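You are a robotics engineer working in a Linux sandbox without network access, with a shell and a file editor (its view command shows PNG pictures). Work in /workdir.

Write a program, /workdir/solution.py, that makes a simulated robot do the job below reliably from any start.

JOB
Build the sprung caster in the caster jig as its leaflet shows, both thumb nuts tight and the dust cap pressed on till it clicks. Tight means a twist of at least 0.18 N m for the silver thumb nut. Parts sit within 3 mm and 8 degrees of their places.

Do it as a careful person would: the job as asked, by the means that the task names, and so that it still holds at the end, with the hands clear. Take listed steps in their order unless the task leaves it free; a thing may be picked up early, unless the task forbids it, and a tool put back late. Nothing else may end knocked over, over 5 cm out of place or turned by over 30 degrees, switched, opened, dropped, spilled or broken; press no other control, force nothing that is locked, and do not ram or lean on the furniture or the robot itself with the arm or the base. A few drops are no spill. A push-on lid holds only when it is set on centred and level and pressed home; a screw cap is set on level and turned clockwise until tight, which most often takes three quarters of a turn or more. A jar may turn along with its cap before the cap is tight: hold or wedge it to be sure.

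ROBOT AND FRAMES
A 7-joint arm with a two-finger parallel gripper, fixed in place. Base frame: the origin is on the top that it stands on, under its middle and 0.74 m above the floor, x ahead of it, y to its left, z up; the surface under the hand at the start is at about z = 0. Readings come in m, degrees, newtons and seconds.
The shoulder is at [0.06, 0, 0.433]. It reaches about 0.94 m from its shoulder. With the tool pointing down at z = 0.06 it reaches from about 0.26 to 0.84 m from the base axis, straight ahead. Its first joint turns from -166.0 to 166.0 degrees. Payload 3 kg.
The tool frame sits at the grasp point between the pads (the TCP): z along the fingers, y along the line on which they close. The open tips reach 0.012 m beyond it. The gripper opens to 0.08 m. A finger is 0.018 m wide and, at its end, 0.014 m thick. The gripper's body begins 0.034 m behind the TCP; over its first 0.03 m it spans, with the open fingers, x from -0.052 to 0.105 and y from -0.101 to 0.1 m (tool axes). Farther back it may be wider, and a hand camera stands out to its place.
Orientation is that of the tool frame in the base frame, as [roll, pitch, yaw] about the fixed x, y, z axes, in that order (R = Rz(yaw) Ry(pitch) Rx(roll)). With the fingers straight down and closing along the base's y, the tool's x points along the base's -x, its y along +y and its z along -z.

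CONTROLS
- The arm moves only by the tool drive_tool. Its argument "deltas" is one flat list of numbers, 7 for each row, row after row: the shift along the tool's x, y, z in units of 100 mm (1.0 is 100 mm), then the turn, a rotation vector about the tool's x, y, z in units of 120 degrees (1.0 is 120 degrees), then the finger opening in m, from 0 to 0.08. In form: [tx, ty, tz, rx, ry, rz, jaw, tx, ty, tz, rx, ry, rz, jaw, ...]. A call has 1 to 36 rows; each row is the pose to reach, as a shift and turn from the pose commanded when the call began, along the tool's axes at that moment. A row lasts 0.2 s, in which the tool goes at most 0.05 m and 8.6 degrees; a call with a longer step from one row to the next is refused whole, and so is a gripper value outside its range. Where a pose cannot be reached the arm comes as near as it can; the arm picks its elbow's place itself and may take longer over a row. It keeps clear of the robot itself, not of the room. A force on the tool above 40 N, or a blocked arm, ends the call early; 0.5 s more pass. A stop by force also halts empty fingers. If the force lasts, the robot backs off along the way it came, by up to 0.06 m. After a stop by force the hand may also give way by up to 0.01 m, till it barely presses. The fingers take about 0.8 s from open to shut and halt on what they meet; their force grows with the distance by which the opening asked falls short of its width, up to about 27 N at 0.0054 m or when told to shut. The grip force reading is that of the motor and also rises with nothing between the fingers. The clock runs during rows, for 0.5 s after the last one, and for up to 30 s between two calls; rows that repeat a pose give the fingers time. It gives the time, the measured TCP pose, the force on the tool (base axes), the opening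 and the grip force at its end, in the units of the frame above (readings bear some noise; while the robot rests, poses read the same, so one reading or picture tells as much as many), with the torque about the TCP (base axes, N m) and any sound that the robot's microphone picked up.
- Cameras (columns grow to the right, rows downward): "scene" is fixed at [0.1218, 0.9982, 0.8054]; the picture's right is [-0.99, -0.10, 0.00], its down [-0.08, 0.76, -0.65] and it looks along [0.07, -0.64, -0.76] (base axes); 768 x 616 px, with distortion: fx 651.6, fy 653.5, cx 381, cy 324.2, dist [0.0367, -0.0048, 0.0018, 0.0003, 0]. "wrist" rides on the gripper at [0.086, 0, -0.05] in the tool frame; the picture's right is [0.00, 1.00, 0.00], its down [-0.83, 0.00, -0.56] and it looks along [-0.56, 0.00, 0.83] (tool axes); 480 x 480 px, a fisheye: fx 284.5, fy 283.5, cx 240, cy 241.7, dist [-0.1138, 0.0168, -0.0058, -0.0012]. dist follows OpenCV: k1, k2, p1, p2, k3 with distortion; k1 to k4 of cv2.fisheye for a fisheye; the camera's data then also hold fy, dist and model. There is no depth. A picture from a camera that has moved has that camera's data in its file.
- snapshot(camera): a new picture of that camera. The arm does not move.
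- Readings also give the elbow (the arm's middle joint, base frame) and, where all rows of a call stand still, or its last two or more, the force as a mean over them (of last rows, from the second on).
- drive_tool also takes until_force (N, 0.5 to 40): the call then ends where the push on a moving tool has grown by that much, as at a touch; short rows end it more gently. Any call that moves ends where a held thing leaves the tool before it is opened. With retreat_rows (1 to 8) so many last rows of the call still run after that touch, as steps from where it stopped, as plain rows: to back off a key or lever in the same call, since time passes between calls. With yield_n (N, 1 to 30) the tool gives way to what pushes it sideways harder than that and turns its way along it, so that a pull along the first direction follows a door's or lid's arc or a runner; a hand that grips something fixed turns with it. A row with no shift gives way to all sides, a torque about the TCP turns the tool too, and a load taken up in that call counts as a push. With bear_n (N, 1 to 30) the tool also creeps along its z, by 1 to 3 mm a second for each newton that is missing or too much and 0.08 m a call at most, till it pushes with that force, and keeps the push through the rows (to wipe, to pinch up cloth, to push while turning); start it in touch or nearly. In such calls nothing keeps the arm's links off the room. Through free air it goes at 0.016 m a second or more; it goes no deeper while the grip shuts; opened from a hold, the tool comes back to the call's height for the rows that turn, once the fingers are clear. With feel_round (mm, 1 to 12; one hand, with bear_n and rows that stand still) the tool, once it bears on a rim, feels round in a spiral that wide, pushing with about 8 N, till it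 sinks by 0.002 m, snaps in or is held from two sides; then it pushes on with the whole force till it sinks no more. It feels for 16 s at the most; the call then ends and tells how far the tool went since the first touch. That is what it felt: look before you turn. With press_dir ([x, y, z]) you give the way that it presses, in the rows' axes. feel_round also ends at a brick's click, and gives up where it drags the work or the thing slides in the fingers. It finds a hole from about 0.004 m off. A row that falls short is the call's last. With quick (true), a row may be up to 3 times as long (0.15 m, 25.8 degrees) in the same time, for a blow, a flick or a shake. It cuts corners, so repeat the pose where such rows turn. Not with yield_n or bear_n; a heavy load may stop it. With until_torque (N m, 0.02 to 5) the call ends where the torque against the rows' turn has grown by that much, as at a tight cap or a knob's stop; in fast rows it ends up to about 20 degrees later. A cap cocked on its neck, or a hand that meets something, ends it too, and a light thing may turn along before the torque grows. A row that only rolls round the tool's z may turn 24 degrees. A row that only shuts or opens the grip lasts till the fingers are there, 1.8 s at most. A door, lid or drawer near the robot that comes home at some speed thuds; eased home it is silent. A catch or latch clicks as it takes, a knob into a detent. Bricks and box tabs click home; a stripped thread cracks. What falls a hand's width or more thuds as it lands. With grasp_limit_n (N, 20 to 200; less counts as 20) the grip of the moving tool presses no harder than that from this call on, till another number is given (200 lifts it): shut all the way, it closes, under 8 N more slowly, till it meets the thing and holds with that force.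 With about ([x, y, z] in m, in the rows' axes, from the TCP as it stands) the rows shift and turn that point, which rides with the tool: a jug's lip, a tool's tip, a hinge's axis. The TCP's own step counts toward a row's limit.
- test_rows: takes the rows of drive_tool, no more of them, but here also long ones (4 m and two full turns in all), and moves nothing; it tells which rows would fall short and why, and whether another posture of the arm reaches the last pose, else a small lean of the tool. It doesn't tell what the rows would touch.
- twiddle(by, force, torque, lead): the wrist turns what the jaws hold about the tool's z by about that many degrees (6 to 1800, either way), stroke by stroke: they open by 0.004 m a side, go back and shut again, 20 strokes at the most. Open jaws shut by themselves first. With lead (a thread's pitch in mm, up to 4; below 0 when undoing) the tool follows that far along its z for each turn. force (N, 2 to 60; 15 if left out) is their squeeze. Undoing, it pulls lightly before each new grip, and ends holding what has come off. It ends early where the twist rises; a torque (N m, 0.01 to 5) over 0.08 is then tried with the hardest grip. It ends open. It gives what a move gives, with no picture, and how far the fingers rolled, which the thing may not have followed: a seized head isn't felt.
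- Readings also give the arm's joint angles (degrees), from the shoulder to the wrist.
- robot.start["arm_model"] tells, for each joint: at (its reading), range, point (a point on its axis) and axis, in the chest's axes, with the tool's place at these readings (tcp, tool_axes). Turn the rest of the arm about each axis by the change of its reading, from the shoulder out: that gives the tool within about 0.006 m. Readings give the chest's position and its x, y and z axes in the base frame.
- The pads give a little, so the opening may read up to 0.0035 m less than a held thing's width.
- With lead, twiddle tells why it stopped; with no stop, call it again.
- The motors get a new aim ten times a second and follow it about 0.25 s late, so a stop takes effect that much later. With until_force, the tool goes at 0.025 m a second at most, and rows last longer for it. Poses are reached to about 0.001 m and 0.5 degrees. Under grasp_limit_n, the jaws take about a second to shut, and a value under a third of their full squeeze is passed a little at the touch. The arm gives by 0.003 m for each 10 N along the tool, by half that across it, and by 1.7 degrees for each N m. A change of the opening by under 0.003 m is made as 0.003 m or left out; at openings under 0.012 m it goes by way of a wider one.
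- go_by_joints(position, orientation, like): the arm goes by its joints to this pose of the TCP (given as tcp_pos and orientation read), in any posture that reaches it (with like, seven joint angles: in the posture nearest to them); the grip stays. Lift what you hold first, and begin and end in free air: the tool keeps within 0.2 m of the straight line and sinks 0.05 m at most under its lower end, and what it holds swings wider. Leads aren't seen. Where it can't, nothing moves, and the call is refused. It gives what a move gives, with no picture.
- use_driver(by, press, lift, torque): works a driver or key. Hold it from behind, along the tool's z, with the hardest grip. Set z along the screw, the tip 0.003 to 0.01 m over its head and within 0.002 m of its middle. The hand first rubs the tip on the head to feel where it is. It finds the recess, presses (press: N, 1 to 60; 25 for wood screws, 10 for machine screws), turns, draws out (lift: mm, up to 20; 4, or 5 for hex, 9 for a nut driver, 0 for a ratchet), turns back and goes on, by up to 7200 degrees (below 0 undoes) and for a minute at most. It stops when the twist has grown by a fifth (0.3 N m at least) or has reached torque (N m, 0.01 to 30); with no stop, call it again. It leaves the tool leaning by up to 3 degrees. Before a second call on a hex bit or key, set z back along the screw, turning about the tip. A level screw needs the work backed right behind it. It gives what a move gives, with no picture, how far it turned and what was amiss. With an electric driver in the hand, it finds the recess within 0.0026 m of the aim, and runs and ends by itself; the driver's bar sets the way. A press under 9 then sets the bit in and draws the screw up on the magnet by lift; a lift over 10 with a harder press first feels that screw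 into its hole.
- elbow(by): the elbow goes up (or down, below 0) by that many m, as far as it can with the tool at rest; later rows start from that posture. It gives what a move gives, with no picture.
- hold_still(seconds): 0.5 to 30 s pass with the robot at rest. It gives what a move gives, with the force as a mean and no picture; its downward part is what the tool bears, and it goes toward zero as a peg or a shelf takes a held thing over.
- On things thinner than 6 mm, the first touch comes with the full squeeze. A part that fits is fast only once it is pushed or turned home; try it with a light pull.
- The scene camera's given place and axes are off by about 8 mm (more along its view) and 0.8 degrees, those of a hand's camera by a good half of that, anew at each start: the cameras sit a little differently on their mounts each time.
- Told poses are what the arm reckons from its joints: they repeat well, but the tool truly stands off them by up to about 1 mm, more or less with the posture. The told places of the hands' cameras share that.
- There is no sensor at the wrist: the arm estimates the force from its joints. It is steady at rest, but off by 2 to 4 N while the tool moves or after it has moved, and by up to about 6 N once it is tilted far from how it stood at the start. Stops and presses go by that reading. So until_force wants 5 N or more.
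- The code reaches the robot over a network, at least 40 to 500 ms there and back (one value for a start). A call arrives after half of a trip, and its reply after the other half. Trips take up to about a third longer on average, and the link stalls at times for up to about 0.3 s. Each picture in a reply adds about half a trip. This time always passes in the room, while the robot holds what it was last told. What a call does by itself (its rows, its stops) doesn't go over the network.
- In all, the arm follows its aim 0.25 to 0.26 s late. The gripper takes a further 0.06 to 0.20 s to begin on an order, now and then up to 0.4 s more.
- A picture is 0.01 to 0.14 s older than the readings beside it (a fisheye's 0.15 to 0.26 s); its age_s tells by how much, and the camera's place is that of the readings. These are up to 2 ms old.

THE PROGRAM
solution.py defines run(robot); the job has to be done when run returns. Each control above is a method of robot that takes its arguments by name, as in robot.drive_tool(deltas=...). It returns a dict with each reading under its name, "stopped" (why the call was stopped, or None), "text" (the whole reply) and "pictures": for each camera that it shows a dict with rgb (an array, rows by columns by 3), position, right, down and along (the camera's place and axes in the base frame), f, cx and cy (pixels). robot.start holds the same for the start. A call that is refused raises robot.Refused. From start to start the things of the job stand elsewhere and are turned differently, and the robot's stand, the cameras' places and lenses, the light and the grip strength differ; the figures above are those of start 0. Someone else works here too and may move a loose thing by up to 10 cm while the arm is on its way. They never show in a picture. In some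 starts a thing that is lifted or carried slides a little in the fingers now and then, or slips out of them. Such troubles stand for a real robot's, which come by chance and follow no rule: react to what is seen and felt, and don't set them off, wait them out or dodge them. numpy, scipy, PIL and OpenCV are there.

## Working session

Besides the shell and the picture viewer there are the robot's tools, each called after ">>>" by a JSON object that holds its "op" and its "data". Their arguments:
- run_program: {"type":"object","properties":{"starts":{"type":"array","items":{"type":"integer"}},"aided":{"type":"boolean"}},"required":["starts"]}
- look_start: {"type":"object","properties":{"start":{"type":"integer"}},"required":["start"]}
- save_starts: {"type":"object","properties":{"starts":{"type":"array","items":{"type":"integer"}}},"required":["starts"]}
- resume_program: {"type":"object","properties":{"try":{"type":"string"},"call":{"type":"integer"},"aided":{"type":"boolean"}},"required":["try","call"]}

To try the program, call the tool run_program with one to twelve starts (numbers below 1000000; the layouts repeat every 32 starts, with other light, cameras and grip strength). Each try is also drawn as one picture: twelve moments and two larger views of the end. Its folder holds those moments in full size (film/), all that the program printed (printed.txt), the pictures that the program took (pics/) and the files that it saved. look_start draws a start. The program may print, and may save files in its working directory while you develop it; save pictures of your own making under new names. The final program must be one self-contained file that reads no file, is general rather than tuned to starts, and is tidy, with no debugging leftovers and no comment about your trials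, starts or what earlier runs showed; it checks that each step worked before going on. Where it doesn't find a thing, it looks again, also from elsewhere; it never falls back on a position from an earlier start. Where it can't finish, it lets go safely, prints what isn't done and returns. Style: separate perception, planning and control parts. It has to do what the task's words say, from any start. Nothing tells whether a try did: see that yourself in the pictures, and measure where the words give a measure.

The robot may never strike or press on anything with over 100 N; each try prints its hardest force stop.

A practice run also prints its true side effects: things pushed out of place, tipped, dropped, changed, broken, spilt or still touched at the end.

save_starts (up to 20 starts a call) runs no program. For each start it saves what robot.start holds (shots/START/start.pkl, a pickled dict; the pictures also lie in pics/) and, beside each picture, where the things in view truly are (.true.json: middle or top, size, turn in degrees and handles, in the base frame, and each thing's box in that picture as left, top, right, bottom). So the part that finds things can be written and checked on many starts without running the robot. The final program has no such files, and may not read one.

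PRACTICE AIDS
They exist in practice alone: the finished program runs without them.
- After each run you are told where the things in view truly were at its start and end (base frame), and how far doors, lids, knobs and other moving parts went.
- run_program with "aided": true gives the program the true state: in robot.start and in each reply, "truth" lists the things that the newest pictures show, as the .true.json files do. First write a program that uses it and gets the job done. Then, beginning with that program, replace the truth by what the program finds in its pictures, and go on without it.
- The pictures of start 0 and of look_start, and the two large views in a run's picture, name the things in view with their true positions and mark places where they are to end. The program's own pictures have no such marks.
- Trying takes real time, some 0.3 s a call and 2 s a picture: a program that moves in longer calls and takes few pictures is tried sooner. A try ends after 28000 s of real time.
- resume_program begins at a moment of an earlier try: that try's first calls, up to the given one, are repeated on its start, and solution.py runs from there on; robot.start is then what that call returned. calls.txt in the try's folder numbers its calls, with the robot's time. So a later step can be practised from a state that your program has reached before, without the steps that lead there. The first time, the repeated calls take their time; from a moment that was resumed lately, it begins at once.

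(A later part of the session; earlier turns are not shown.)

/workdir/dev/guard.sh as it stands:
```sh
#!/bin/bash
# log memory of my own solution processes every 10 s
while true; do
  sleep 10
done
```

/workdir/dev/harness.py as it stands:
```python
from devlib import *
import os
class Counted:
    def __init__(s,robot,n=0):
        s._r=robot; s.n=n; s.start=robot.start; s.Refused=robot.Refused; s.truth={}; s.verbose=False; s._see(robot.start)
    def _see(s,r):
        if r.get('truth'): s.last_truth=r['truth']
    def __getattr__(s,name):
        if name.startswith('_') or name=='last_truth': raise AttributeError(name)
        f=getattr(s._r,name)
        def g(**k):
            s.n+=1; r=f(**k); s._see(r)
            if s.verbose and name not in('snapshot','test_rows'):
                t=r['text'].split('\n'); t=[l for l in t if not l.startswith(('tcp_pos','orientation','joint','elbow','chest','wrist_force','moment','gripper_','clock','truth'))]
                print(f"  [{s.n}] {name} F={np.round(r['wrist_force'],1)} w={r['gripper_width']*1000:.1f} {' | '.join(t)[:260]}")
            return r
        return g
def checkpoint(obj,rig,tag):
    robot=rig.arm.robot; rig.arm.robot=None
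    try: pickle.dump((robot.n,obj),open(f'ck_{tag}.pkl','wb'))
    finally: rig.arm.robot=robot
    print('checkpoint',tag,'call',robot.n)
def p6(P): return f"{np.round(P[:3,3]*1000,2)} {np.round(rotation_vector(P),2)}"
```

```bash
cd /workdir; cat src/65_grips.py src/45_seats.py
```

```text
# =============================================================================
# Planning: how to take hold of a part and where to let go of it
# =============================================================================

# For round parts: the width, the height on the axis where the pads meet it, and how far that spot
# may lie beyond the TCP, the best first (mm).
ROUND_GRIPS = {
    "spacer": (14.2, 0, (8, 10)), "bearing": (21.2, 0, (8, 10, 11.5)), "tube": (12.5, 0, (7, 9, 10.5)),
    "wheel": (57.4, 0, (5, 7)), "bumper": (21.2, 8, (2, 6, 9)), "nut": (25.2, 3, (5, 7, 9)),
    "barrel": (31.4, 0, (3, 6)), "cap": (31.2, 3.5, (3, 6)),
}
# For the others: the width, the spot between the pads, the headings of the lines they may close on, the depths, a cost.
PLATE_GRIPS = [(37.15 + 0.344 * x, (x, 0.096 * x, 3), [95.5], (6, 8, 10.6), abs(x - 33) / 6) for x in (33, 24, 42, 15, 51, 3)]
OTHER_GRIPS = {
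    "studded leg": [(72.2, (31.0, 9.0, 42), [16.2], (0, 8), 0), (34.5, (64.9, 5.0, 38), [102.5], (0, 5), 1)]
                   + [(7.7, (*stud, 45), range(0, 180, 15), (0,), 4) for stud in (AXLE, PIVOT)],
    "plain leg": PLATE_GRIPS[:3],
    "crown": [(30.0, (22, 0, 28), [90], (5, 0), 0)],
}
# These serve only to fetch a part or to turn it over.
MAKESHIFT_GRIPS = {"studded leg": [(*PLATE_GRIPS[0][:4], 3)], "plain leg": PLATE_GRIPS[3:],
                   "crown": [(57.8, (14, 0, 39), [0], (3, 8), 3)]}
# On a thin plate the fingers go this much lower than planned, and may touch what it lies on.
SINK = {"plain leg": 1.3 * MM}
HOVER = 0.05


class Grip:
    """A way to hold a part: the tool's pose in the part's frame. Grips of one style differ only by a turn about a round part's axis."""

    def __init__(self, tool, width, cost, style, wide=None):
        self.tool, self.width, self.cost, self.style = tool, width * MM, cost, style
        self.wide = wide or min(self.width + 0.012, 0.08)
        self.loose = wide or min(self.width + 0.006, 0.08)


def pinches(width, spot, closing, depths, cost, name):
    """The grips that close on a spot along that heading, with the hand pitched in any way."""
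    return [Grip(hand_pose(np.array(spot) * MM, closing - 90, pitch) @ shift(z=-depth * MM), width, cost + 0.3 * order,
                 (name, pitch, depth)) for pitch in range(-170, 181, 10) for order, depth in enumerate(depths)]


def listed_grips(entries):
    return [grip for width, spot, closings, depths, cost in entries for closing in closings for flip in (0, 180)
            for grip in pinches(width, spot, closing + flip, depths, cost, (spot, closing + flip))]


def by_corners(grips_, aside):
    """The same grips with the hand that many mm to either side, so that the pads' corners reach down to the floor."""
    return [Grip(grip.tool @ shift(x=side * MM), grip.width / MM, grip.cost, (side, *grip.style))
            for side in (-aside, aside) for grip in grips_]


@lru_cache(None)
def proper_grips(kind):
    if kind not in ROUND:
        return listed_grips(OTHER_GRIPS[kind])
    width, height, depths = ROUND_GRIPS[kind]
    length = np.ptp(SHAPES[kind].points[:, 2]) / MM
    across = [grip for closing in range(0, 360, 15) for grip in pinches(width, (0, 0, height), closing, depths, 0, "across")]
    endways = [Grip(turn("x", side) @ grip.tool, length, grip.cost, ("endways", side, grip.style[2]))
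               for side in (-90, 90) for grip in pinches(length, (0, 0, 0), 90, depths, 1, None)]
    return across + endways


@lru_cache(None)
def grips(kind):
    """Every grip on this kind of part."""
    makeshift = listed_grips(MAKESHIFT_GRIPS.get(kind, []))
    if kind == "plain leg":
        makeshift += by_corners(listed_grips([(grip[0] - 2, *grip[1:3], (11.5,), grip[4] + 5) for grip in PLATE_GRIPS[:3]]), 8)
    if kind == "nut":
        width, height, _ = ROUND_GRIPS[kind]
        makeshift = by_corners([grip for closing in range(0, 360, 15)
                                for grip in pinches(width, (0, 0, height), closing, (11,), 1, "across")], 6)
    return proper_grips(kind) + makeshift


def way_in(tools):
    """The upward direction along which the open fingers pass on both sides of a part."""
    return unit(UP - tools[..., :3, 1] * tools[..., 2:3, 1])


def awkwardness(kinematics, tools, most_lean=65):
    """A cost for leaning and twisting the hand; infinite where it would lean too far."""
    lean, roll = angle_between(tools[:, :3, 2], -UP), np.abs(90 - angle_between(tools[:, :3, 1], UP))
    twist = kinematics.twist(tools)
    cost = lean / 15 + roll / 10 + np.abs(twist - 25) / 200 + np.maximum(np.abs(twist - 45) - 115, 0) / 15
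    return np.where((lean < most_lean) & (roll < 32), cost, np.inf)


def rate_approach(kinematics, obstacles, tools, openings, costs, ways=None, length=HOVER, most_lean=65):
    """Add to the costs of these poses, which the hand comes to from that far along their ways; infinite where it can't."""
    costs = costs + awkwardness(kinematics, tools, most_lean)
    openings = np.broadcast_to(openings, len(tools))
    ways = length * (way_in(tools) if ways is None else np.broadcast_to(ways, (len(tools), 3)))
    trials = [(TIGHT, share, np.inf) for share in (0, 0.2, 0.45, 0.7, 1)] + [(FAIR, 0, 2.0), (ROOMY, 0, 0.6)]
    for margin, share, penalty in trials:
        left = np.isfinite(costs)
        room = obstacles.headroom(moved(tools[left], ways[left] * share), openings[left], margin)
        costs[left] += np.where(room < -1e-4, penalty, 0)
    for share in (0, 1):
        left = np.isfinite(costs)
        costs[left] += obstacles.strain(kinematics, moved(tools[left], ways[left] * share)) / 2
    return costs


class RoughGrips:
    """Grips by the very edges of the pads, with the hand askew, which still do to fetch a round part out of a corner."""

    def __init__(self, kinematics, obstacles, thing):
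        self.kinematics, self.obstacles, self.thing = kinematics, obstacles, thing
        self.width = ROUND_GRIPS[thing.kind][0]
        corners = thing.shape.corners()
        widest = corners[np.hypot(corners[:, 0], corners[:, 1]) > (self.width / 2 - 1) * MM, 2]
        self.band = np.arange(widest.min(), widest.max(), 0.5 * MM)

    def _tools(self, trials):
        """A trial is the hand's facing, pitch and roll, and the x and z of the part's middle in the tool's frame."""
        tools = np.tile(pose(self.thing.middle), (len(trials), 1, 1))
        tools[:, :3, :3] = Rotation.from_euler("ZYX", trials[:, :3], degrees=True).as_matrix() @ hand_pose((0, 0, 0), 0)[:3, :3]
        return moved(tools, -tools[:, :3, 0] * trials[:, 3:4] - tools[:, :3, 2] * trials[:, 4:5])

    def _purchase(self, tools):
        """How long a line each pad has on the part's side, the shorter of the two, and how far askew they meet it."""
        axis, closing = self.thing.pose[:3, 2], tools[:, :3, 1]
        side = unit(closing - np.outer(closing @ axis, axis)) * self.width * MM / 2
        lines = apply(self.thing.pose, np.outer(self.band, UP)) + np.stack([side, -side], 1)[:, :, None]
        x, _, z = np.einsum("nsbj,njk->knsb", lines - tools[:, None, None, :3, 3], tools[:, :3, :3])
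        on_pad = (np.abs(x) < 0.007) & (-0.005 < z) & (z < 0.0115)
        return on_pad.sum(2).min(1) * 0.5 * MM, np.abs(90 - angle_between(closing, axis))

    def _opening(self, skew):
        return np.minimum(self.width * MM + 0.008 + 0.003 * np.round(skew / 15), 0.08)

    def _rate(self, trials):
        """The trials' costs, and by how much the hand would have to be higher."""
        tools = self._tools(trials)
        purchase, skew = self._purchase(tools)
        costs = awkwardness(self.kinematics, tools) / 2 + skew / 10 + 0.015 / np.clip(purchase, 1e-9, 0.008)
        costs[(purchase < 0.003) | (skew > 30)] = np.inf
        lack = np.zeros(len(tools))
        for margin, height in ((CLOSE, 0), (CLOSE, 0.02), (CLOSE, HOVER), (TIGHT, 0), (FAIR, 0)):
            left = np.isfinite(costs) & (lack < 0.02)
            poses = moved(tools[left], way_in(tools[left]) * height)
            shortfall = np.maximum(-self.obstacles.headroom(poses, self._opening(skew[left]), margin), 0)
            if margin == CLOSE:
                lack[left] = np.maximum(lack[left], shortfall)
            else:
                costs[left] += shortfall > 0
        for height in (0, HOVER):
            left = np.isfinite(costs) & (lack < 0.02)
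            costs[left] += self.obstacles.strain(self.kinematics, moved(tools[left], way_in(tools[left]) * height)) / 2
        return np.where(lack < 0.02, costs + 2 * lack / MM, np.inf), lack

    def search(self):
        """The best grips that a few rounds of random trials turn up."""
        random = np.random.default_rng(len(self.thing.failed_grips))
        low, high = np.array([[0, -60, -30, -0.012, 0], [360, 60, 30, 0.012, 0.01 + self.thing.shape.radius]])
        trials = random.uniform(low, high, (40000, 5))
        for spread in (0.04, 0.03, 0.02, 0.01, 0.01):
            best = trials[cheapest(self._rate(trials)[0])[:60]]
            if len(best) == 0:
                return []
            trials = np.vstack([best, np.repeat(best, 30, 0) + random.normal(0, spread, (30 * len(best), 5)) * (high - low)])
        costs, lack = self._rate(trials)
        tools = self._tools(trials[cheapest(np.where(lack > 0, np.inf, costs))[::20]])
        return [Grip(inverse(self.thing.pose) @ tool, self.width, 0, "rough", opening)
                for tool, opening in zip(tools, self._opening(self._purchase(tools)[1]))]


class Plan:
    """A grip, the part's pose as that grip reckons it, and goals for the part, the best first.

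    A goal is a pose and how far before it the hand must stop. The pose is in the frame of the
    part's seat or, if the plan only parks the part on the bench, in the base frame.
    """

    def __init__(self, where, grip, goals, parks=False):
        self.where, self.grip, self.goals, self.parks = where, grip, goals, parks


class GripPlanner:
    """Plans the moving of one part to its seat, by way of a free place on the bench if need be."""

    def __init__(self, kinematics, bench, thing, seat):
        self.kinematics, self.bench, self.thing, self.seat = kinematics, bench, thing, seat
        self.others = Obstacles(bench, (thing,))

    @cached_property
    def picks(self):
        """The cost, the part's pose and the grip for every way to take the part, the best first."""
        options = [(where, grip) for where in alike_poses(self.thing.kind, self.thing.pose) for grip in grips(self.thing.kind)]
        tools = np.array([where @ grip.tool for where, grip in options])
        costs = np.array([grip.cost for _, grip in options])
        for failed in self.thing.failed_grips:
            costs += 3 * (np.abs(tools - failed)[:, :3, 1:3].max((1, 2)) < 0.4)
        costs = rate_approach(self.kinematics, Obstacles(self.bench), tools, [grip.wide for _, grip in options], costs)
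        return [(costs[k], *options[k]) for k in cheapest(costs)]

    @property
    def difficulty(self):
        overhung = self.others.overhang(apply(self.thing.pose, self.thing.shape.points))
        return self.picks[0][0] + 3 * overhung if self.picks else np.inf

    def _seatings(self, styles):
        """For each of these styles of grip, the cost, the grip and the shortfall of every way to seat the part, the best first."""
        home, way = self.bench.home(self.seat)
        options = [grip for grip in proper_grips(self.thing.kind) if grip.style in styles and (home @ grip.tool)[2, 2] < -0.6
                   and (self.thing.kind != "nut" or grip.style[:2] == ("across", 0))]
        if not options:
            return {}
        tools, loose = home @ np.array([grip.tool for grip in options]), [grip.loose for grip in options]
        rooms = [self.others.headroom(tools, opening, TIGHT) for opening in (loose, [grip.width + 0.002 for grip in options])]
        short = -np.min(rooms, 0, initial=0)
        costs = np.where(short <= self.seat.drop + 1e-4, short / 0.02, np.inf)
        short[short < 0.001] = 0
        tools = moved(tools, np.outer(short, UP))
        costs = rate_approach(self.kinematics, self.others, tools, loose, costs, way, self.seat.lead + 0.012)
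        seatings = {}
        for k in cheapest(costs):
            seatings.setdefault(options[k].style, []).append((costs[k], options[k], short[k]))
        return seatings

    def direct(self):
        """Plans that bring the part straight to its seat, the best first."""
        seatings = self._seatings({grip.style for _, _, grip in self.picks})
        picks = [pick for pick in self.picks if pick[2].style in seatings]
        for _, where, grip in sorted(picks, key=lambda pick: pick[0] + seatings[pick[2].style][0][0]):
            yield Plan(where, grip, [(alike.tool @ inverse(grip.tool), short) for _, alike, short in seatings[grip.style]])

    @cached_property
    def _free_places(self):
        """Places on the bare bench, well within reach, the roomiest first."""
        spacing = 0.005
        grid = np.stack(np.meshgrid(np.arange(-0.44, 0.56, spacing), np.arange(BENCH_FRONT, 0.3, spacing), [0]), -1)[:, :, 0]
        places = apply(self.bench.jig, grid) * [1, 1, 0]
        heights = np.pad(self.others.relief(BARE).under(places)[1:-1, 1:-1], 1, constant_values=0.01)
        heights[distance(places, self.bench.jig[:3, 3]) < 0.07] = 0.1
        for origin in self.bench.hauled_from.values():
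            heights[distance(places, origin[:3, 3]) < 0.15] = 0.02
        gap, gap_to_tall = (ndimage.distance_transform_edt(heights <= limit) * spacing for limit in (0, 0.035))
        merit = np.minimum(gap, 0.07) + np.minimum(gap_to_tall, 0.13) - 0.1 * distance(places, self.bench.jig[:3, 3])
        radius = distance(places[..., :2], self.kinematics.shoulder[:2])
        merit[(radius < 0.33) | (radius > 0.64) | (gap < self.thing.shape.radius + 0.015)] = -np.inf
        chosen = []
        while len(chosen) < 10 and np.isfinite(merit.max()):
            chosen.append(places.reshape(-1, 3)[merit.argmax()])
            merit[distance(places, chosen[-1]) < 0.04] = -np.inf
        return chosen

    def _parkings(self, grip, held):
        """Goals that stand the part on the bench tilted as it is in the pose "held", the best first."""
        held = turn("z", -heading(-(held @ grip.tool)[:3, 0])) @ held
        outline = apply(held, self.thing.shape.points)
        held = moved(held, [*-outline.mean(0)[:2], -outline[:, 2].min()])
        short = max(TIGHT[1] - apply(held @ grip.tool, hand_points(round(grip.wide, 3)))[:, 2].min(), 0)
        if short > 0.003 or not self._free_places:
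            return []
        facings = np.arange(-90, 181, 30)
        targets = np.array([pose(place) @ turn("z", self.kinematics.bearing(place) + facing) @ held
                            for place in self._free_places for facing in facings])
        costs = np.repeat(np.arange(len(self._free_places)) * 0.3, len(facings))
        tools = moved(targets @ grip.tool, short * UP)
        costs = rate_approach(self.kinematics, self.others, tools, grip.wide, costs, UP, most_lean=85)
        return [(targets[k], short) for k in cheapest(costs)]

    def _tilts(self, grip):
        """Poses of the held part for setting it down, each with a cost for how it would topple and come to lie."""
        wanted, options = self.bench.home(self.seat)[0][2, :3], []
        for pitch in range(-60, 81, 10):
            held = hand_pose((0, 0, 0), 0, pitch) @ inverse(grip.tool)
            rest = settled(self.thing.kind, held[2, :3])
            amiss, fall = (tilt_between(self.thing.kind, rest, other) for other in (wanted, held[2, :3]))
            options.append((amiss / 10 + fall / 8 + abs(pitch) / 60 + 3 * (abs(pitch - 5) > 60), held))
        return sorted(options, key=lambda option: option[0])

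    def by_parking(self):
        """Plans that set the part down again, within easy reach and as near to the right way up as can be."""
        best_of_style = {grip.style: (cost, where, grip) for cost, where, grip in reversed(self.picks)}
        options = [(cost + more, where, grip, held) for cost, where, grip in best_of_style.values()
                   for more, held in self._tilts(grip)]
        for _, where, grip, held in sorted(options, key=lambda option: option[0]):
            goals = self._parkings(grip, held)
            if goals:
                yield Plan(where, grip, goals, parks=True)

    def by_rough_grip(self):
        """Plans that take the part as best they can and set it down in the open, tilted as it now is."""
        where = self.thing.pose
        for grip in RoughGrips(self.kinematics, self.others, self.thing).search() if self.thing.kind in ROUND else []:
            goals = self._parkings(grip, where)
            if goals:
                yield Plan(where, grip, goals, parks=True)

    def tamping_tools(self):
        """Upright poses of the tool with the fingertips on the seated ring, the best first."""
        top = apply(self.bench.home(self.seat)[0], UP * self.seat.top)
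        tools = np.array([hand_pose(top + UP * FINGER_TIP, facing) for facing in range(0, 360, 15)])
        return tools[cheapest(rate_approach(self.kinematics, self.others, moved(tools, 0.003 * UP), 0.02, 0.0))]

    def resting_places(self, grip):
        """Goals for setting down the part that is held so."""
        return next(filter(None, (self._parkings(grip, held) for _, held in self._tilts(grip))), [])


# =============================================================================
# The leaflet: which part goes where, in which order
# =============================================================================

class Seat:
    """A part's place on the thing that takes it.

    The part comes in against the direction "way" (in the host's axes), first meets its stud "lead" mm
    before it is home, and may be let go up to "drop" mm short, to slide down by itself. A push of
    "force" newtons brings it to "bottom" mm from home, while the host may give by "play" mm.
    A ring that may stick is pressed down afterwards, till the fingertips are "top" mm above its place.
    """

    def __init__(self, name, kind, host, place, lead, drop=0.0, way=UP, bottom=0.0, play=2.0, force=8.0, top=0.0):
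        self.name, self.kind, self.host, self.way = name, kind, host, np.array(way, float)
        self.place = pose(np.array(place) * MM) @ (np.eye(4) if self.way[2] else ALONG_X)
        self.lead, self.drop, self.bottom, self.play, self.top = np.array([lead, drop, bottom, play, top]) * MM
        self.force = force


SEATS = [
    Seat("studded leg", "studded leg", "jig", (-31.1, -1.4, JIG_TOP), 9),
    Seat("lower spacer", "spacer", "studded leg", (*AXLE, 10), 57, 40),
    Seat("lower bearing", "bearing", "studded leg", (*AXLE, 17.5), 49, 35),
    Seat("crush tube", "tube", "studded leg", (*AXLE, 26), 42, 25),
    Seat("wheel", "wheel", "studded leg", (*AXLE, 26), 52),
    Seat("upper bearing", "bearing", "studded leg", (*AXLE, 34.5), 32, 10, top=6.5),
    Seat("upper spacer", "spacer", "studded leg", (*AXLE, 42), 25, 12, top=4),
    Seat("crown", "crown", "studded leg", (*PIVOT, 6), 57),
    Seat("bumper", "bumper", "studded leg", (*PIN, 25.5), 46.5, 15),
    Seat("plain leg", "plain leg", "studded leg", (*AXLE, 46), 17),
    Seat("axle nut", "nut", "studded leg", (*AXLE, 60), 11, bottom=7),
    Seat("pivot nut", "nut", "studded leg", (*PIVOT, 60), 11, bottom=7),
    Seat("barrel", "barrel", "crown", (61, 0, STEM_HEIGHT), 46, way=(1, 0, 0), play=4, force=14),
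    Seat("dust cap", "cap", "crown", (88, 0, STEM_HEIGHT), 10, way=(1, 0, 0), bottom=3, play=3),
]
```

```bash
cd /workdir/dev; cat tracing.py; (setsid nohup ./guard.sh >/dev/null 2>&1 &); grep -n -i -e crack -e "plain leg:" -e "pivot nut:" ../runs/043_start*/log.txt | cut -c1-250; grep -h "_descend lag" ../runs/043_start*/log.txt | cut -c1-120 | head -50
```

```text
"""dev only: logs what the job does, saves views and checkpoints"""
import lib
from harness import *
import traceback,resource
import ctypes; _c=ctypes.CDLL("libc.so.6"); _c.mallopt(-3,1<<20); _c.mallopt(-1,8<<20)
LOG=[]; STATE={}
T0=time.time()
def log(*a):
    R=STATE['R']; print(f"[{R.n} t{STATE['rig'].arm.reading['clock']:.0f}]",*a,file=STATE['f'],flush=True)
def mm(v): return np.round(np.asarray(v)*1000,1)
def dp(A,B,shape=None):
    m=np.zeros(3) if shape is None else shape.middle
    return f"d{mm(apply(B,m)-apply(A,m))} r{np.round(rotation_vector(B@inverse(A)),1)}"
def tru(kind,near):
    c=[t for t in getattr(STATE['R'],'last_truth',[]) if KINDS.get(t['name'])==kind]
    if not c: return ''
    t=min(c,key=lambda t:distance(t['centre'],near)); return f" TRUE{mm(t['centre']-near)} tilt {t['tilt']}"
def wrap(owner,name,after=None,before=None):
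    f=getattr(owner,name)
    def g(*a,**k):
        b=before(*a,**k) if before else None
        t=time.time()
        try: r=f(*a,**k)
        except Setback as e:
            if after: log(name,'!!',e)
            raise
        if after:
            m=after(r,b,*a,**k)
            if m is not None: log(name,m,f'({time.time()-t:.0f}s)' if time.time()-t>8 else '')
        return r
    setattr(owner,name,g)
def vn(views): return 'v'+','.join(str(getattr(v,'number','?')) for v in views)
def snapped(v,b,rig):
    v.number=STATE['R'].n; point=STATE.pop('point',None)
    pickle.dump(dict(tool=v.tool,width=rig.arm.width,corr=rig.correction,point=point,jig=rig.bench and rig.bench.jig,colour=rig.bench and rig.bench.colour,
        held=rig.held and rig.held.kind,in_hand=rig.in_hand,things=rig.bench and [(t.kind,t.pose,t.seat and t.seat.name,t is rig.held) for t in rig.bench.things]),open(f'v{v.number:03d}.pkl','wb'))
def unblocked(v):
    import copy; v=copy.copy(v); v.blockers=v.blockers[:-1]; return v
def no_screwing(names=("axle nut","pivot nut")):
    """dev: leave the nuts on top of their studs, to save real time"""
    real=Handler.screw; Handler.screw=lambda h,s:True if s.name in names else real(h,s)
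    for s in SEATS:
        if s.name in names and s.bottom: s.place=moved(s.place,UP*s.bottom); s.lead-=s.bottom; s.bottom=0.
def install():
    if STATE.get('installed'): return
    STATE['installed']=1
    wrap(Rig,'snap',snapped)
    wrap(Rig,'look',None,lambda rig,point,*a,**k:STATE.update(point=point))
    wrap(Rig,'calibrate',lambda r,b,rig:f'{r} {p6(rig.correction)}')
    wrap(Rig,'travel',lambda r,b,rig,goal,onward=():None if r else f'NO WAY to {mm(goal[:3,3])} twist {rig.arm.kinematics.twist(goal):.0f} lean {angle_between(goal[:3,2],-UP):.0f}')
    real_test=Counted.__getattr__
    def spy(s,name):
        f=real_test(s,name)
        if name!='test_rows': return f
        def g(**k):
            r=f(**k)
            if 'would fall short' in r['text']: log('test_rows',np.degrees(STATE['rig'].arm.joints).round(),len(k['deltas'])//7,r['text'][18:170])
            return r
        return g
    Counted.__getattr__=spy
    wrap(Arm,'change_posture',lambda r,b,arm,j:f'{b} -> {np.degrees(arm.joints).round()}',lambda arm,j:np.degrees(arm.joints).round())
    wrap(Arm,'drive',lambda r,b,arm,path,**k:None if not r and not arm.reading.get('heard') else f"{str(r)[:70]} F{arm.force} w{arm.width*1000:.1f} {k} {arm.reading.get('heard') or ''} {[l for l in arm.reading['text'].splitlines() if 'hardest' in l]}")
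    wrap(Arm,'act',lambda r,b,arm,c,**k:f"{c} {r.get('fingers rolled')} {r['stopped']} z{arm.tool[2,3]*1000:.1f} j7 {np.degrees(arm.joints[6]):.0f} {r.get('heard') or ''}")
    wrap(lib,'take_stock',lambda r,b,bench,views:vn(views)+' '+'; '.join(f'{t.kind} {mm(t.middle)}{tru(t.kind,t.middle)}' for t in bench.things if t.holder is None and t.seat is None))
    wrap(lib,'sightings',lambda r,b,bench,views,kind,area:f"{kind} {[(round(float(s.merit),2),mm(s.middle).round().tolist()) for s in r]}")
    wrap(lib,'track',lambda r,b,t,views,*a:f"{t.kind} {vn(views)} {r} {dp(b,t.pose,t.shape)} s{support_for(t.shape,views[-1],t.pose):.2f}{tru(t.kind,t.middle)}",lambda t,*a:t.pose)
    wrap(Scout,'inspect',lambda r,b,s,t:f"{t.kind} {r and vn(r)} {dp(b,t.pose,t.shape)} at {mm(t.middle)} tilt {angle_between(t.pose[:3,2],UP):.0f} steady {t.steady} s{r and round(fit(t.shape,r,t.pose,(.1,)*6,(2,))[1],2)}{tru(t.kind,t.middle)}",lambda s,t:t.pose)
    wrap(lib,'track_assembly',lambda r,b,bench,view,seat:f"{vn([view])} {dp(b,bench.pose_of(seat.host))} {STATE.pop('sup','')}",lambda bench,view,seat:(STATE.pop('sup',''),bench.pose_of(seat.host))[1])
    wrap(lib,'track_together',lambda r,b,*a:STATE.update(sup=STATE.get('sup','')+str(r)[0]))
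    wrap(Handler,'_feel',lambda r,b,h,seat:f"{r} gap {h._gap(seat)*1000:.1f} {dp(b,h.arm.tool)} "+' | '.join(l for l in h.arm.reading['text'].splitlines() if not l.startswith(('tcp_pos','orientation','joint','elbow','chest','moment','gripper_','clock','truth')))[:300],lambda h,s:h.arm.tool)
    wrap(lib,'track_in_hand',lambda r,b,shape,view,ih,sp:None if sp[0]!=1 else f"{vn([view])} {dp(ih,r[0],shape)} s{r[1]:.2f}"+tru(STATE['rig'].held.kind,apply(view.tool@r[0],shape.middle)))
    wrap(lib,'gap_in_seat',lambda r,b,bench,views,seat:f"{seat.name} {vn(views)} gap {r[0]*1000:.1f} {dp(bench.home(seat)[0],r[1])} s{r[2]:.2f}{tru(seat.kind,apply(r[1],SHAPES[seat.kind].middle))}")
    wrap(Handler,'grasp',lambda r,b,h,t,g,v:f"{t.kind} {r} style {g.style} w{h.arm.width*1000:.1f} twist {h.arm.kinematics.twist(h.arm.tool):.0f} lean {angle_between(h.arm.tool[:3,2],-UP):.0f}")
    wrap(Handler,'push',lambda r,b,h,seat:f"{seat.name} {r} gap {h._gap(seat)*1000:.1f} short {h.short*1000:.0f} twist {h.arm.kinematics.twist(h.arm.tool):.0f} F{h.arm.force}")
    wrap(Handler,'tamp',lambda r,b,h,t:f'{r*1000:.1f} of {len(t)}')
    wrap(Handler,'park',lambda r,b,h,*a:'done')
    wrap(Handler,'_tighten',lambda r,b,h:f'{r:.3f} now {h.arm.twisting:.3f}')
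    wrap(Handler,'haul',lambda r,b,h,bd,hl:f'{bd.kind} {r} w{hl.grip.width*1000:.0f} plan {mm(hl.shifts[-1])} {dp(b,bd.pose)}',lambda h,bd,hl:bd.pose)
    wrap(lib,'track_board',lambda r,b,bench,v,bd:f'{bd.kind} {vn([v])} {r} {dp(b,bd.pose)}',lambda bench,v,bd:bd.pose)
    wrap(Handler,'_look_at_load',lambda r,b,h:f"{vn([r])} {dp(b,h.rig.in_hand,h.rig.held.shape)} s{support_for(h.rig.held.shape,unblocked(r),r.tool@h.rig.in_hand):.2f}",lambda h:h.rig.in_hand)
    wrap(Handler,'_check_hold',lambda *a:None)
    wrap(Handler,'_descend',lambda r,b,h,tool,**k:f'lag {mm((h.arm.tool-tool)[:3,3])} aim {mm((h.arm.aim-tool)[:3,3])} F{h.arm.force}')
    wrap(Obstacles,'way_out',lambda r,b,o,tool,*a:None if r is None else dp(tool,r))
    def ck(job,seat):
        try: pickle.dump((R.n,job,SEATS),open(f'ck{SEATS.index(seat):02d}.pkl','wb'))
        finally: job.rig.arm.robot=R
    def budget(scout,kind):
        STATE['searches']=STATE.get('searches',0)+1
        if STATE['searches']>6: raise RuntimeError('too many searches')
    wrap(Scout,'search',lambda r,b,s,k:k,budget)
    wrap(Job,'fill',lambda *a:None,ck)
    wrap(Job,'_make_way',lambda *a:'done'); wrap(Job,'_put_aside',lambda r,b,j,t:f'{t.kind} {r}')
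def begin(robot,job=None,n=0):
    install(); R=STATE['R']=Counted(robot,n); STATE['f']=open('log.txt','a')
    if job is None: job=Job(R)
    job.rig.arm.robot=R; STATE['rig']=job.rig
    return job
def traced_run(robot):
    t0=time.time(); job=begin(robot); Job.__init__=lambda s,r:s.__dict__.update(job.__dict__)
    try: lib.run(STATE['R'])
    except Exception: log(traceback.format_exc()); print(traceback.format_exc()[-300:])
    log('END'); print(f'real {time.time()-t0:.0f}s cpu {time.process_time():.0f}s')
def resumed(robot,path):
    n,job,seats=pickle.load(open(path,'rb')); SEATS[:]=seats
    for t in job.rig.bench.things: t.shape=SHAPES[t.kind]
    return begin(robot,job,n)
def probing():
    """dev (aided): log the nut's true turn against the twist asked for"""
    def yaw(h):
        h.rig.snap(); c=[t for t in STATE['R'].last_truth if 'nut' in t['name']]
        t=min(c,key=lambda t:distance(t['centre'],h.arm.tool[:3,3])); return f"yaw {t['yaw']} z{t['centre'][2]}"
    def screw(h,seat):
        arm=h.arm
        for _ in range(6):
            arm.act("twiddle", by=720, force=25, torque=0.22, lead=1.25)
            if arm.reading['stopped']: break
        log('PROBE first',yaw(h))
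        for T in (0.22,0.3,0.4):
            arm.act("twiddle", by=60, force=25, torque=T, lead=1.25); log('PROBE twiddle',T,arm.reading.get('fingers rolled'),arm.reading['stopped'],yaw(h))
        for T in (0.3,0.6):
            arm.jaw, wrist = arm.width, np.degrees(arm.joints[6])
            arm.move(arm.aim @ turn("z", min(wrist, 50) - wrist)); m0=arm.twisting
            arm.grip(0); m1=arm.twisting; a=arm.tool
            stop=arm.drive([arm.aim @ turn("z", a) for a in range(2, 31, 2)], until_torque=T); m2=arm.twisting
            r=rotation_vector(inverse(a)@arm.tool)[2]; gf=arm.reading['gripper_force']
            arm.grip(h.grip.loose); log('PROBE hard',T,f'turned {r:.1f} stop {bool(stop)} m {m0:.2f} {m1:.2f} {m2:.2f} {arm.twisting:.2f} gf {gf}',yaw(h))
        arm.grip(0); ms=[arm.twisting]
        for k in range(5): arm.drive([arm.aim @ turn("z", a) for a in (1,2,3)]); ms.append(arm.twisting)
        arm.grip(h.grip.loose); log('PROBE steps',np.round(ms+[arm.twisting],2),yaw(h))
        return True
    Handler.screw=screw
[56 t94] _descend lag [ 0.1 -0.3  0. ] aim [-0.2  1.4  2. ] F[-0.7 -0.2 -1.4] 
[79 t125] _descend lag [-0.7  0.2 -0.7] aim [0. 0. 0.] F[0.2 0.6 0.1] 
[104 t162] _descend lag [-0.1 -0.5 -0.3] aim [ 1.  -0.8  0.4] F[-0.9  2.5  0.1] 
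[129 t196] _descend lag [-0.1  0.1 -0.3] aim [ 1.2 -0.1  0.4] F[ 0.2  1.6 -1.7] 
[158 t237] _descend lag [ 0.3  0.1 -0. ] aim [0. 0. 0.] F[-1.2  0.4 -0.6] 
[182 t273] _descend lag [-0.6 -0.3  0.1] aim [0. 0. 0.] F[-0.7  0.3 -0.3] 
[215 t318] _descend lag [ 0.5 -0.  -0.4] aim [0. 0. 0.] F[-0.4 -0.6  0.4] 
[247 t361] _descend lag [-1.1 -0.2 -0. ] aim [0. 0. 0.] F[-0.3  0.   0. ] 
[274 t400] _descend lag [-0.7  0.7  0.1] aim [0. 0. 0.] F[-1.   1.2  0.5] 
[298 t439] _descend lag [-0.6  0.4 -0.5] aim [0. 0. 0.] F[-1.2  1.2 -0.4] 
[362 t541] _descend lag [ 0.3 -0.2 -0.2] aim [0. 0. 0.] F[-1.   0.2  0. ] 
[387 t573] _descend lag [-0.3  0.4 -0. ] aim [0. 0. 0.] F[-0.2  1.4 -1.8] 
[446 t838] _descend lag [ 0.7 -0.3 -0.2] aim [0. 0. 0.] F[-1.2  1.   2.5] 
[471 t872] _descend lag [-0.  -0.4  0.1] aim [0. 0. 0.] F[0.1 0.7 0.4] 
[496 t902] _descend lag [ 0.2  0.2 -0.5] aim [0. 0. 0.] F[-0.3  1.8 -0.9] 
[525 t944] _descend lag [ 0.6 -0.4 -0.9] aim [0. 0. 0.] F[ 0.5  3.2 -0.3] 
[57 t110] _descend lag [ 0.3 -0.1 -0.2] aim [-0.3  1.2 -0.8] F[-1.1  0.8  0.3] 
[82 t149] _descend lag [ 0.3 -0.1 -0.7] aim [ 0.3  1.4 -1.1] F[-0.5 -1.3 -0.1] 
[107 t188] _descend lag [ 0.3  0.1 -0.4] aim [ 0.1  1.4 -0.7] F[-2.9 -1.  -1.1] 
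[132 t228] _descend lag [-0.2 -0.3 -0.5] aim [ 0.3  1.2 -0.8] F[ 0.6  0.6 -0.1] 
[160 t271] _descend lag [-0.3 -0.1 -0. ] aim [-0.2  1.7 -1. ] F[-1.1 -0.5 -0.8] 
[185 t313] _descend lag [ 0.3 -0.5 -0. ] aim [-0.1  1.3  0. ] F[-0.2 -1.3 -1.8] 
[217 t364] _descend lag [-0.   0.1 -0.1] aim [0. 0. 0.] F[-0.3 -0.1  1.5] 
[249 t412] _descend lag [-0.6  0.8  0. ] aim [0. 0. 0.] F[-0.9 -0.5  1.4] 
[276 t458] _descend lag [ 0.2 -0.3 -0.8] aim [0. 0. 0.] F[-1.1 -0.1 -0.6] 
[300 t499] _descend lag [-0.3  1.   0.4] aim [0. 0. 0.] F[-1.1  0.4  0. ] 
[328 t544] _descend lag [-0.3 -0.2  0.2] aim [0. 0. 0.] F[-1.5 -2.1  0. ] 
[352 t580] _descend lag [-0.4  0.6 -0.3] aim [0. 0. 0.] F[-2.   0.7  0.5] 
[407 t861] _descend lag [ 0.3 -0.8 -0.3] aim [0. 0. 0.] F[-1.4 -0.8 -0.1] 
[432 t899] _descend lag [-0.5 -0.5  0.3] aim [0. 0. 0.] F[-2.4  0.4  1.2] 
[459 t935] _descend lag [ 0.   0.4 -0.1] aim [1.2 0.5 0.2] F[-2.  -0.1 -0.1] 
[489 t979] _descend lag [-0.2 -0.6 -0.5] aim [1.1 0.6 0.4] F[0.2 1.6 0.2] 
[58 t123] _descend lag [ 0.3 -0.  -0.3] aim [-0.3  1.2 -0.1] F[ 0.3 -0.2  0.2] 
[82 t165] _descend lag [ 0.  -0.1  0.7] aim [0. 0. 0.] F[-0.3  0.2 -0.1] 
[107 t203] _descend lag [ 0.5 -0.4  0.5] aim [ 0.6 -0.9  0.9] F[-0.9  0.2 -0.6] 
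[132 t244] _descend lag [0.3 0.  0. ] aim [ 0.8 -1.2  1. ] F[ 0.7  0.7 -1.2] 
[156 t284] _descend lag [-0.1 -0.7  0.3] aim [0. 0. 0.] F[ 1.4 -0.4  0.1] 
[183 t328] _descend lag [-0.4 -0.3 -0.3] aim [0. 0. 0.] F[ 1.2 -0.8  1. ] 
[207 t369] _descend lag [ 0.3 -0.7  0.5] aim [0. 0. 0.] F[-0.5  0.5 -0.2] 
[231 t405] _descend lag [-0.6 -0.4 -0.3] aim [0. 0. 0.] F[ 0.3 -0.5  0.8] 
[263 t457] _descend lag [-0.5  0.7 -0.5] aim [0. 0. 0.] F[ 0.2 -0.6 -0.7] 
[295 t506] _descend lag [-0.3 -0.3 -0.7] aim [0. 0. 0.] F[ 0.7 -0.6  0.8] 
[323 t562] _descend lag [0.6 0.1 0. ] aim [0. 0. 0.] F[ 1.2 -1.7  0.4] 
[348 t609] _descend lag [-0.9  0.   0.3] aim [0. 0. 0.] F[-0.3 -0.3 -0.6] 
[375 t653] _descend lag [-0.5 -0.2 -0.6] aim [0. 0. 0.] F[ 1.2 -0.6  1.1] 
[432 t925] _descend lag [ 0.2 -0.4 -0.3] aim [0. 0. 0.] F[ 1.6 -2.7  0.1] 
[470 t981] _descend lag [ 0.  -0.1 -0.1] aim [0. 0. 0.] F[ 1.2 -0.8  1.4] 
[496 t1017] _descend lag [ 0.1 -0.2  1.1] aim [0. 0. 0.] F[-0.6 -1.1  1.8] 
[526 t1064] _descend lag [-0.1 -0.4  0.5] aim [-0.4  0.1 -1.4] F[ 0.6 -0.6  1.4] 
[53 t84] _descend lag [-0.5  0.3 -0.3] aim [0. 0. 0.] F[-1.8  0.7  0.8] 
```

```bash
cd /workdir/dev; for s in 245 247 254; do echo "#### $s"; W=190 ./lg 043_start$s '===== plain leg' 34 | grep -v -e track_board; done
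```

```text
#### 245
[343 t572] ===== plain leg real 884 cpu 75 peak 311MB now 184
[346 t576] track plain leg v346 True d[-0.2 0.1 0.2] r[-0. -0. -0.3] s0.81 TRUE[1.8 0.7 -0.1] 
[346 t576] inspect plain leg v346 d[-2.1 -2.1 0.2] r[-0. -0. -0.2] at [149.2 -149.7 21.1] steady True s0.8 TRUE[1.8 0.7 -0.1] 
[351 t591] _descend lag [-0.1 -0.1 0.8] aim [0. 0. 0.] F[-1.8 0.9 -0.7] 
[353 t594] drive force@3 F[-1.6 -2.1 -1.9] w10.4 {'until_force': 15}  
[356 t598] haul narrow board True w12 plan [192.1 11.5 0.] d[0. 0. 0.] r[0. 0. 0.] (17s)
[359 t601] _make_way done (22s)
[363 t607] track plain leg v363 True d[-0.1 0.1 0.1] r[0.1 -0.2 0.2] s0.88 TRUE[0.3 -1.3 -0.2] 
[363 t607] inspect plain leg v363 d[-1.2 0.3 0.1] r[0.1 -0.2 0.2] at [150.7 -149.7 21.2] steady True s0.87 TRUE[0.3 -1.3 -0.2] 
[367 t616] _descend lag [0.1 0.1 0.7] aim [0. 0. 0.] F[-3.1 1.5 -1.3] 
[369 t620] drive force@3 F[-2.5 2.3 -1.8] w10.4 {'until_force': 15}  
[372 t624] haul narrow board True w12 plan [194.2 22.1 0.] d[0. 0. 0.] r[0. 0. 0.] (15s)
[375 t626] _make_way done (21s)
[379 t632] track plain leg v379 True d[-0.1 0. 0.1] r[-0.1 -0. -0.1] s0.87 TRUE[0.9 -1. -0.2] 
[379 t632] inspect plain leg v379 d[-1.4 -0. 0.1] r[-0.1 -0. -0.] at [150.1 -151. 21.2] steady True s0.87 TRUE[0.9 -1. -0.2] 
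[383 t643] _descend lag [0.6 -0.1 0.1] aim [0. 0. 0.] F[-3. -0.6 0.1] 
[385 t652] drive stopped in row 31: the force on the tool changed by as much as was ask F[1. 2.5 -0.7] w10.8 {'until_force': 15}  (10s)
[388 t656] haul narrow board True w12 plan [190.9 17.2 0.] d[52. 36.1 0.] r[0. 0. 22.1] (23s)
[412 t695] sightings nut [(0.66, [84.0, -250.0, 12.0]), (0.61, [543.0, 4.0, 8.0])] 
[412 t695] take_stock v395,399,402,405,408,412 leaflet [569.7 -293.5 131.6]; wide board [501.7 252.4 11.5]; narrow board [238.7 -179.1 11.5]; nut [84. -249.8 12.3] TRUE[0. -2.2 0.7] tilt 90;
[412 t695] _make_way done (76s)
[415 t715] track plain leg v415 True d[-2.3 -1.6 0.1] r[-0. -0.1 0.9] s0.87 TRUE[1.5 -0.8 -0.] 
[415 t715] inspect plain leg v415 d[-3. -1.5 0.1] r[-0. -0.1 0.4] at [195.5 -125.2 21.] steady True s0.87 TRUE[1.5 -0.8 -0.] (12s)
[419 t725] _descend lag [0.6 0.8 0.] aim [0. 0. 0.] F[-2.9 1.5 -0.4] 
[421 t728] drive force@5 F[-1.8 0.2 -0.4] w10.8 {'until_force': 15}  
[424 t732] haul narrow board True w12 plan [142.9 1.7 0.] d[7.5 5.4 0.] r[0. 0. 3.4] (14s)
#### 247
[337 t540] ===== plain leg real 842 cpu 73 peak 310MB now 180
[340 t544] track plain leg v340 True d[-0.1 -0.1 -0.1] r[0.1 0. -0.] s0.79 TRUE[0.8 0. 0.2] 
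[340 t544] inspect plain leg v340 d[-0.3 0.2 -0.1] r[0.1 0. -0.1] at [218.2 -29. 20.8] steady True s0.79 TRUE[0.8 0. 0.2] 
[343 t550] track plain leg v340,343 True d[0.2 0.2 -0.1] r[0.2 -0. -0.1] s0.89 TRUE[0.6 -0.1 0.3] 
[345 t555] _descend lag [0.3 0.1 -0.8] aim [0. 0. 0.] F[-0.8 -0.8 2.2] 
[346 t555] track plain leg v340,343,346 True d[0.2 -0.2 0.3] r[0.4 -0.4 0.1] s0.94 TRUE[0.4 0. 0.] 
[350 t562] grasp !! the fingers closed to 0.0 mm instead of 38.2
[353 t566] track_assembly v353 d[0.5 -1.1 0.] r[0. -0. -0.3] T 
[359 t577] inspect plain leg None d[0.4 0.3 0.] r[-0. 0. -0.] at [219. -28.7 21.] tilt 1 steady False sNone TRUE[-23. -30.3 -2.] tilt 8 (12s)
[382 t618] sightings nut [(0.75, [366.0, 70.0, 8.0]), (0.65, [268.0, -240.0, 8.0])] 
[382 t618] take_stock v362,365,368,371,374,378,382 leaflet [655.9 -177.8 131.6] TRUE[13.1 -10.2 1.4]; wide board [650.3 213.3 11.5]; narrow board [271.5 -73.2 11.5] TRUE[0.5 0.2 0.5]; nut [3
[385 t635] track plain leg v385 False d[0. 0. 0.] r[0. 0. -0.] s0.06 TRUE[-22.6 -29.9 -1.9] tilt 8 
[388 t644] inspect plain leg None d[-0.2 0.4 0.] r[0. 0. 0.4] at [218.6 -29.1 20.9] steady True sNone TRUE[-22.6 -29.9 -1.9] tilt 8 (22s)
[399 t662] travel NO WAY to [103.9 -179.9 157.5] twist -59 lean 10 
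[399 t662] sightings plain leg [(0.77, [195.0, -60.0, 19.0])] 
[406 t675] inspect plain leg v402,406 d[0.2 0.4 -0.2] r[1.1 0.2 -0.6] at [195.4 -59.7 18.5] tilt 8 steady False s0.8 TRUE[0.6 0.7 0.5] tilt 8 (14s)
[406 t675] search plain leg (35s)
[412 t685] inspect plain leg v409,412 d[-0.5 0.5 -0.6] r[0.3 0.1 -0.2] at [195. -59.2 18.] tilt 8 steady False s0.77 TRUE[1. 0.2 1.] tilt 8 (11s)
[417 t703] _descend lag [0.1 0.6 -0.2] aim [0. 0. 0.] F[-0.9 -1.4 2.6] 
[422 t716] haul narrow board True w12 plan [103.4 -49. 0.] d[72.7 -63.3 0.] r[0. 0. 17.8] (30s)
[425 t719] _make_way done (37s)
[432 t729] inspect plain leg v429,432 d[0.6 0.4 1.1] r[-0.4 0.9 0.8] at [268.9 -140.7 19.1] tilt 8 steady False s0.74 TRUE[1.1 -0.3 -0.1] tilt 8 (13s)
[435 t735] track plain leg v429,432,435 True d[-0.4 0.2 0.1] r[-0.1 -0.2 -0.1] s0.80 TRUE[1.5 -0.5 -0.2] tilt 8 
[438 t741] _descend lag [0.2 -0.2 -0.2] aim [-1.1 1.1 -0.7] F[-0.7 -0.7 1.1] 
[439 t741] track plain leg v429,432,435,439 True d[0.1 0. -0.1] r[-0.3 -0.6 -0.1] s0.83 TRUE[1.4 -0.5 -0.] tilt 8 
[441 t744] track_in_hand v441 d[0.3 1.2 -0.] r[0.1 0. -0.1] s0.86 TRUE[1.5 0.3 0.] tilt 8 
[441 t744] grasp plain leg True style (((33, 3.168, 3), 275.5), 0, 10.6) w47.8 twist 100 lean 7 (14s)
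[446 t751] _look_at_load v446 d[-0. -0.5 -0.2] r[0. -0.1 0.1] s0.83 
#### 254
[418 t677] ===== plain leg real 969 cpu 89 peak 341MB now 178
[421 t681] track plain leg v421 True d[0.2 -0. -0.2] r[-0. 0. -0.] s0.91 TRUE[0.4 0. 0.3] 
[421 t681] inspect plain leg v421 d[-0.2 -0.3 -0.2] r[-0. 0. -0.1] at [168.6 206. 20.7] steady True s0.9 TRUE[0.4 0. 0.3] 
[424 t686] track plain leg v421,424 True d[0.3 0.1 -0.1] r[0.1 -0.1 0.] s0.94 TRUE[0.1 -0.1 0.4] 
[426 t692] _descend lag [0. 0.3 0.5] aim [0. 0. 0.] F[-0.6 -1.8 2.1] 
[427 t692] track plain leg v421,424,427 True d[-0.1 0.1 0.] r[0.3 0.1 0.] s0.86 TRUE[0.2 -0.2 0.3] 
[431 t698] grasp !! the fingers closed to 0.0 mm instead of 38.2
[434 t702] track_assembly v434 d[-1.2 0.1 -0.] r[-0. -0.1 0.4] T 
[438 t707] test_rows [72. 9. -12. 174. -43. -3. -18.] 18 row 5, 6, 7, 8, 9, 10, 11, 12, 13, 14, 15, 16, 17, 18 (row 5: the arm would meet the robot's body; short by 0.002 m and 4.0 degrees; 
[441 t714] inspect plain leg None d[0. 0. 0.] r[0. -0. -0.] at [168.8 206.2 20.7] steady False sNone TRUE[3.2 -50.2 -2.7] tilt 7 (14s)
[463 t756] sightings nut [(0.88, [311.0, 376.0, 8.0]), (0.75, [152.0, 328.0, 8.0])] 
[463 t756] take_stock v444,448,451,454,457,460,463 leaflet [522.8 332.1 131.6] TRUE[15.2 -3.1 1.4]; wide board [237.3 699.1 11.5]; narrow board [237.7 202.1 11.5] TRUE[0.3 -0.1 0.5]; nut [31
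[466 t772] track plain leg v466 False d[0. 0. 0.] r[0. 0. -0.] s0.04 TRUE[2.5 -50.4 -2.9] tilt 7 
[469 t779] inspect plain leg None d[0.1 -0.5 0.] r[0. 0. -0.] at [169.5 206.4 20.9] steady True sNone TRUE[2.5 -50.4 -2.9] tilt 7 (19s)
[481 t796] test_rows [68. 3. -25. 167. -29. 17. -37.] 14 row 13, 14 (row 13: joint 4 at its end (1 is at the shoulder); short by 0.006 m and 0.0 degrees; no clear posture reaches the last po
[482 t796] test_rows [68. 3. -25. 167. -29. 17. -37.] 17 row 16, 17 (row 16: joint 4 at its end (1 is at the shoulder); short by 0.009 m and 1.0 degrees; no clear posture reaches the last po
[483 t796] test_rows [68. 3. -25. 167. -29. 17. -37.] 14 row 13, 14 (row 13: joint 4 at its end (1 is at the shoulder); short by 0.006 m and 0.0 degrees; no clear posture reaches the last po
[486 t799] test_rows [55. -8. -11. 168. -25. 26. -41.] 14 row 13, 14 (row 13: joint 4 at its end (1 is at the shoulder); short by 0.007 m and 0.0 degrees; no clear posture reaches the last p
[487 t799] test_rows [55. -8. -11. 168. -25. 26. -41.] 17 row 16, 17 (row 16: joint 4 at its end (1 is at the shoulder); short by 0.009 m and 1.0 degrees; no clear posture reaches the last p
[488 t799] test_rows [55. -8. -11. 168. -25. 26. -41.] 14 row 13, 14 (row 13: joint 4 at its end (1 is at the shoulder); short by 0.007 m and 0.0 degrees; no clear posture reaches the last p
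[488 t799] travel NO WAY to [-17.7 238.5 157.5] twist 62 lean 10 (8s)
[489 t799] test_rows [55. -8. -11. 168. -25. 26. -41.] 14 row 13, 14 (row 13: the arm would meet the robot's body; short by 0.011 m and 0.0 degrees; another posture of the arm reaches the la
[490 t799] test_rows [55. -8. -11. 168. -25. 26. -41.] 16 row 15, 16 (row 15: joint 4 at its end (1 is at the shoulder); short by 0.013 m and 1.0 degrees; another posture of the arm reaches 
[491 t799] test_rows [55. -8. -11. 168. -25. 26. -41.] 14 row 13, 14 (row 13: the arm would meet the robot's body; short by 0.011 m and 0.0 degrees; another posture of the arm reaches the la
[491 t799] travel NO WAY to [8.2 242.3 157.5] twist 62 lean 10 
[491 t799] sightings plain leg [(0.81, [171.0, 156.0, 17.0])] 
[494 t811] travel NO WAY to [211.2 154.1 54.5] twist 132 lean 15 
[497 t816] inspect plain leg v494,497 d[1. 0.1 -0.1] r[-0. 0.2 -0.2] at [172.3 155.7 17.] tilt 7 steady False s0.79 TRUE[-0.3 0.3 1.] tilt 7 (17s)
[497 t816] search plain leg (43s)
[501 t826] travel NO WAY to [190.6 158.3 87.4] twist 137 lean 15 
```

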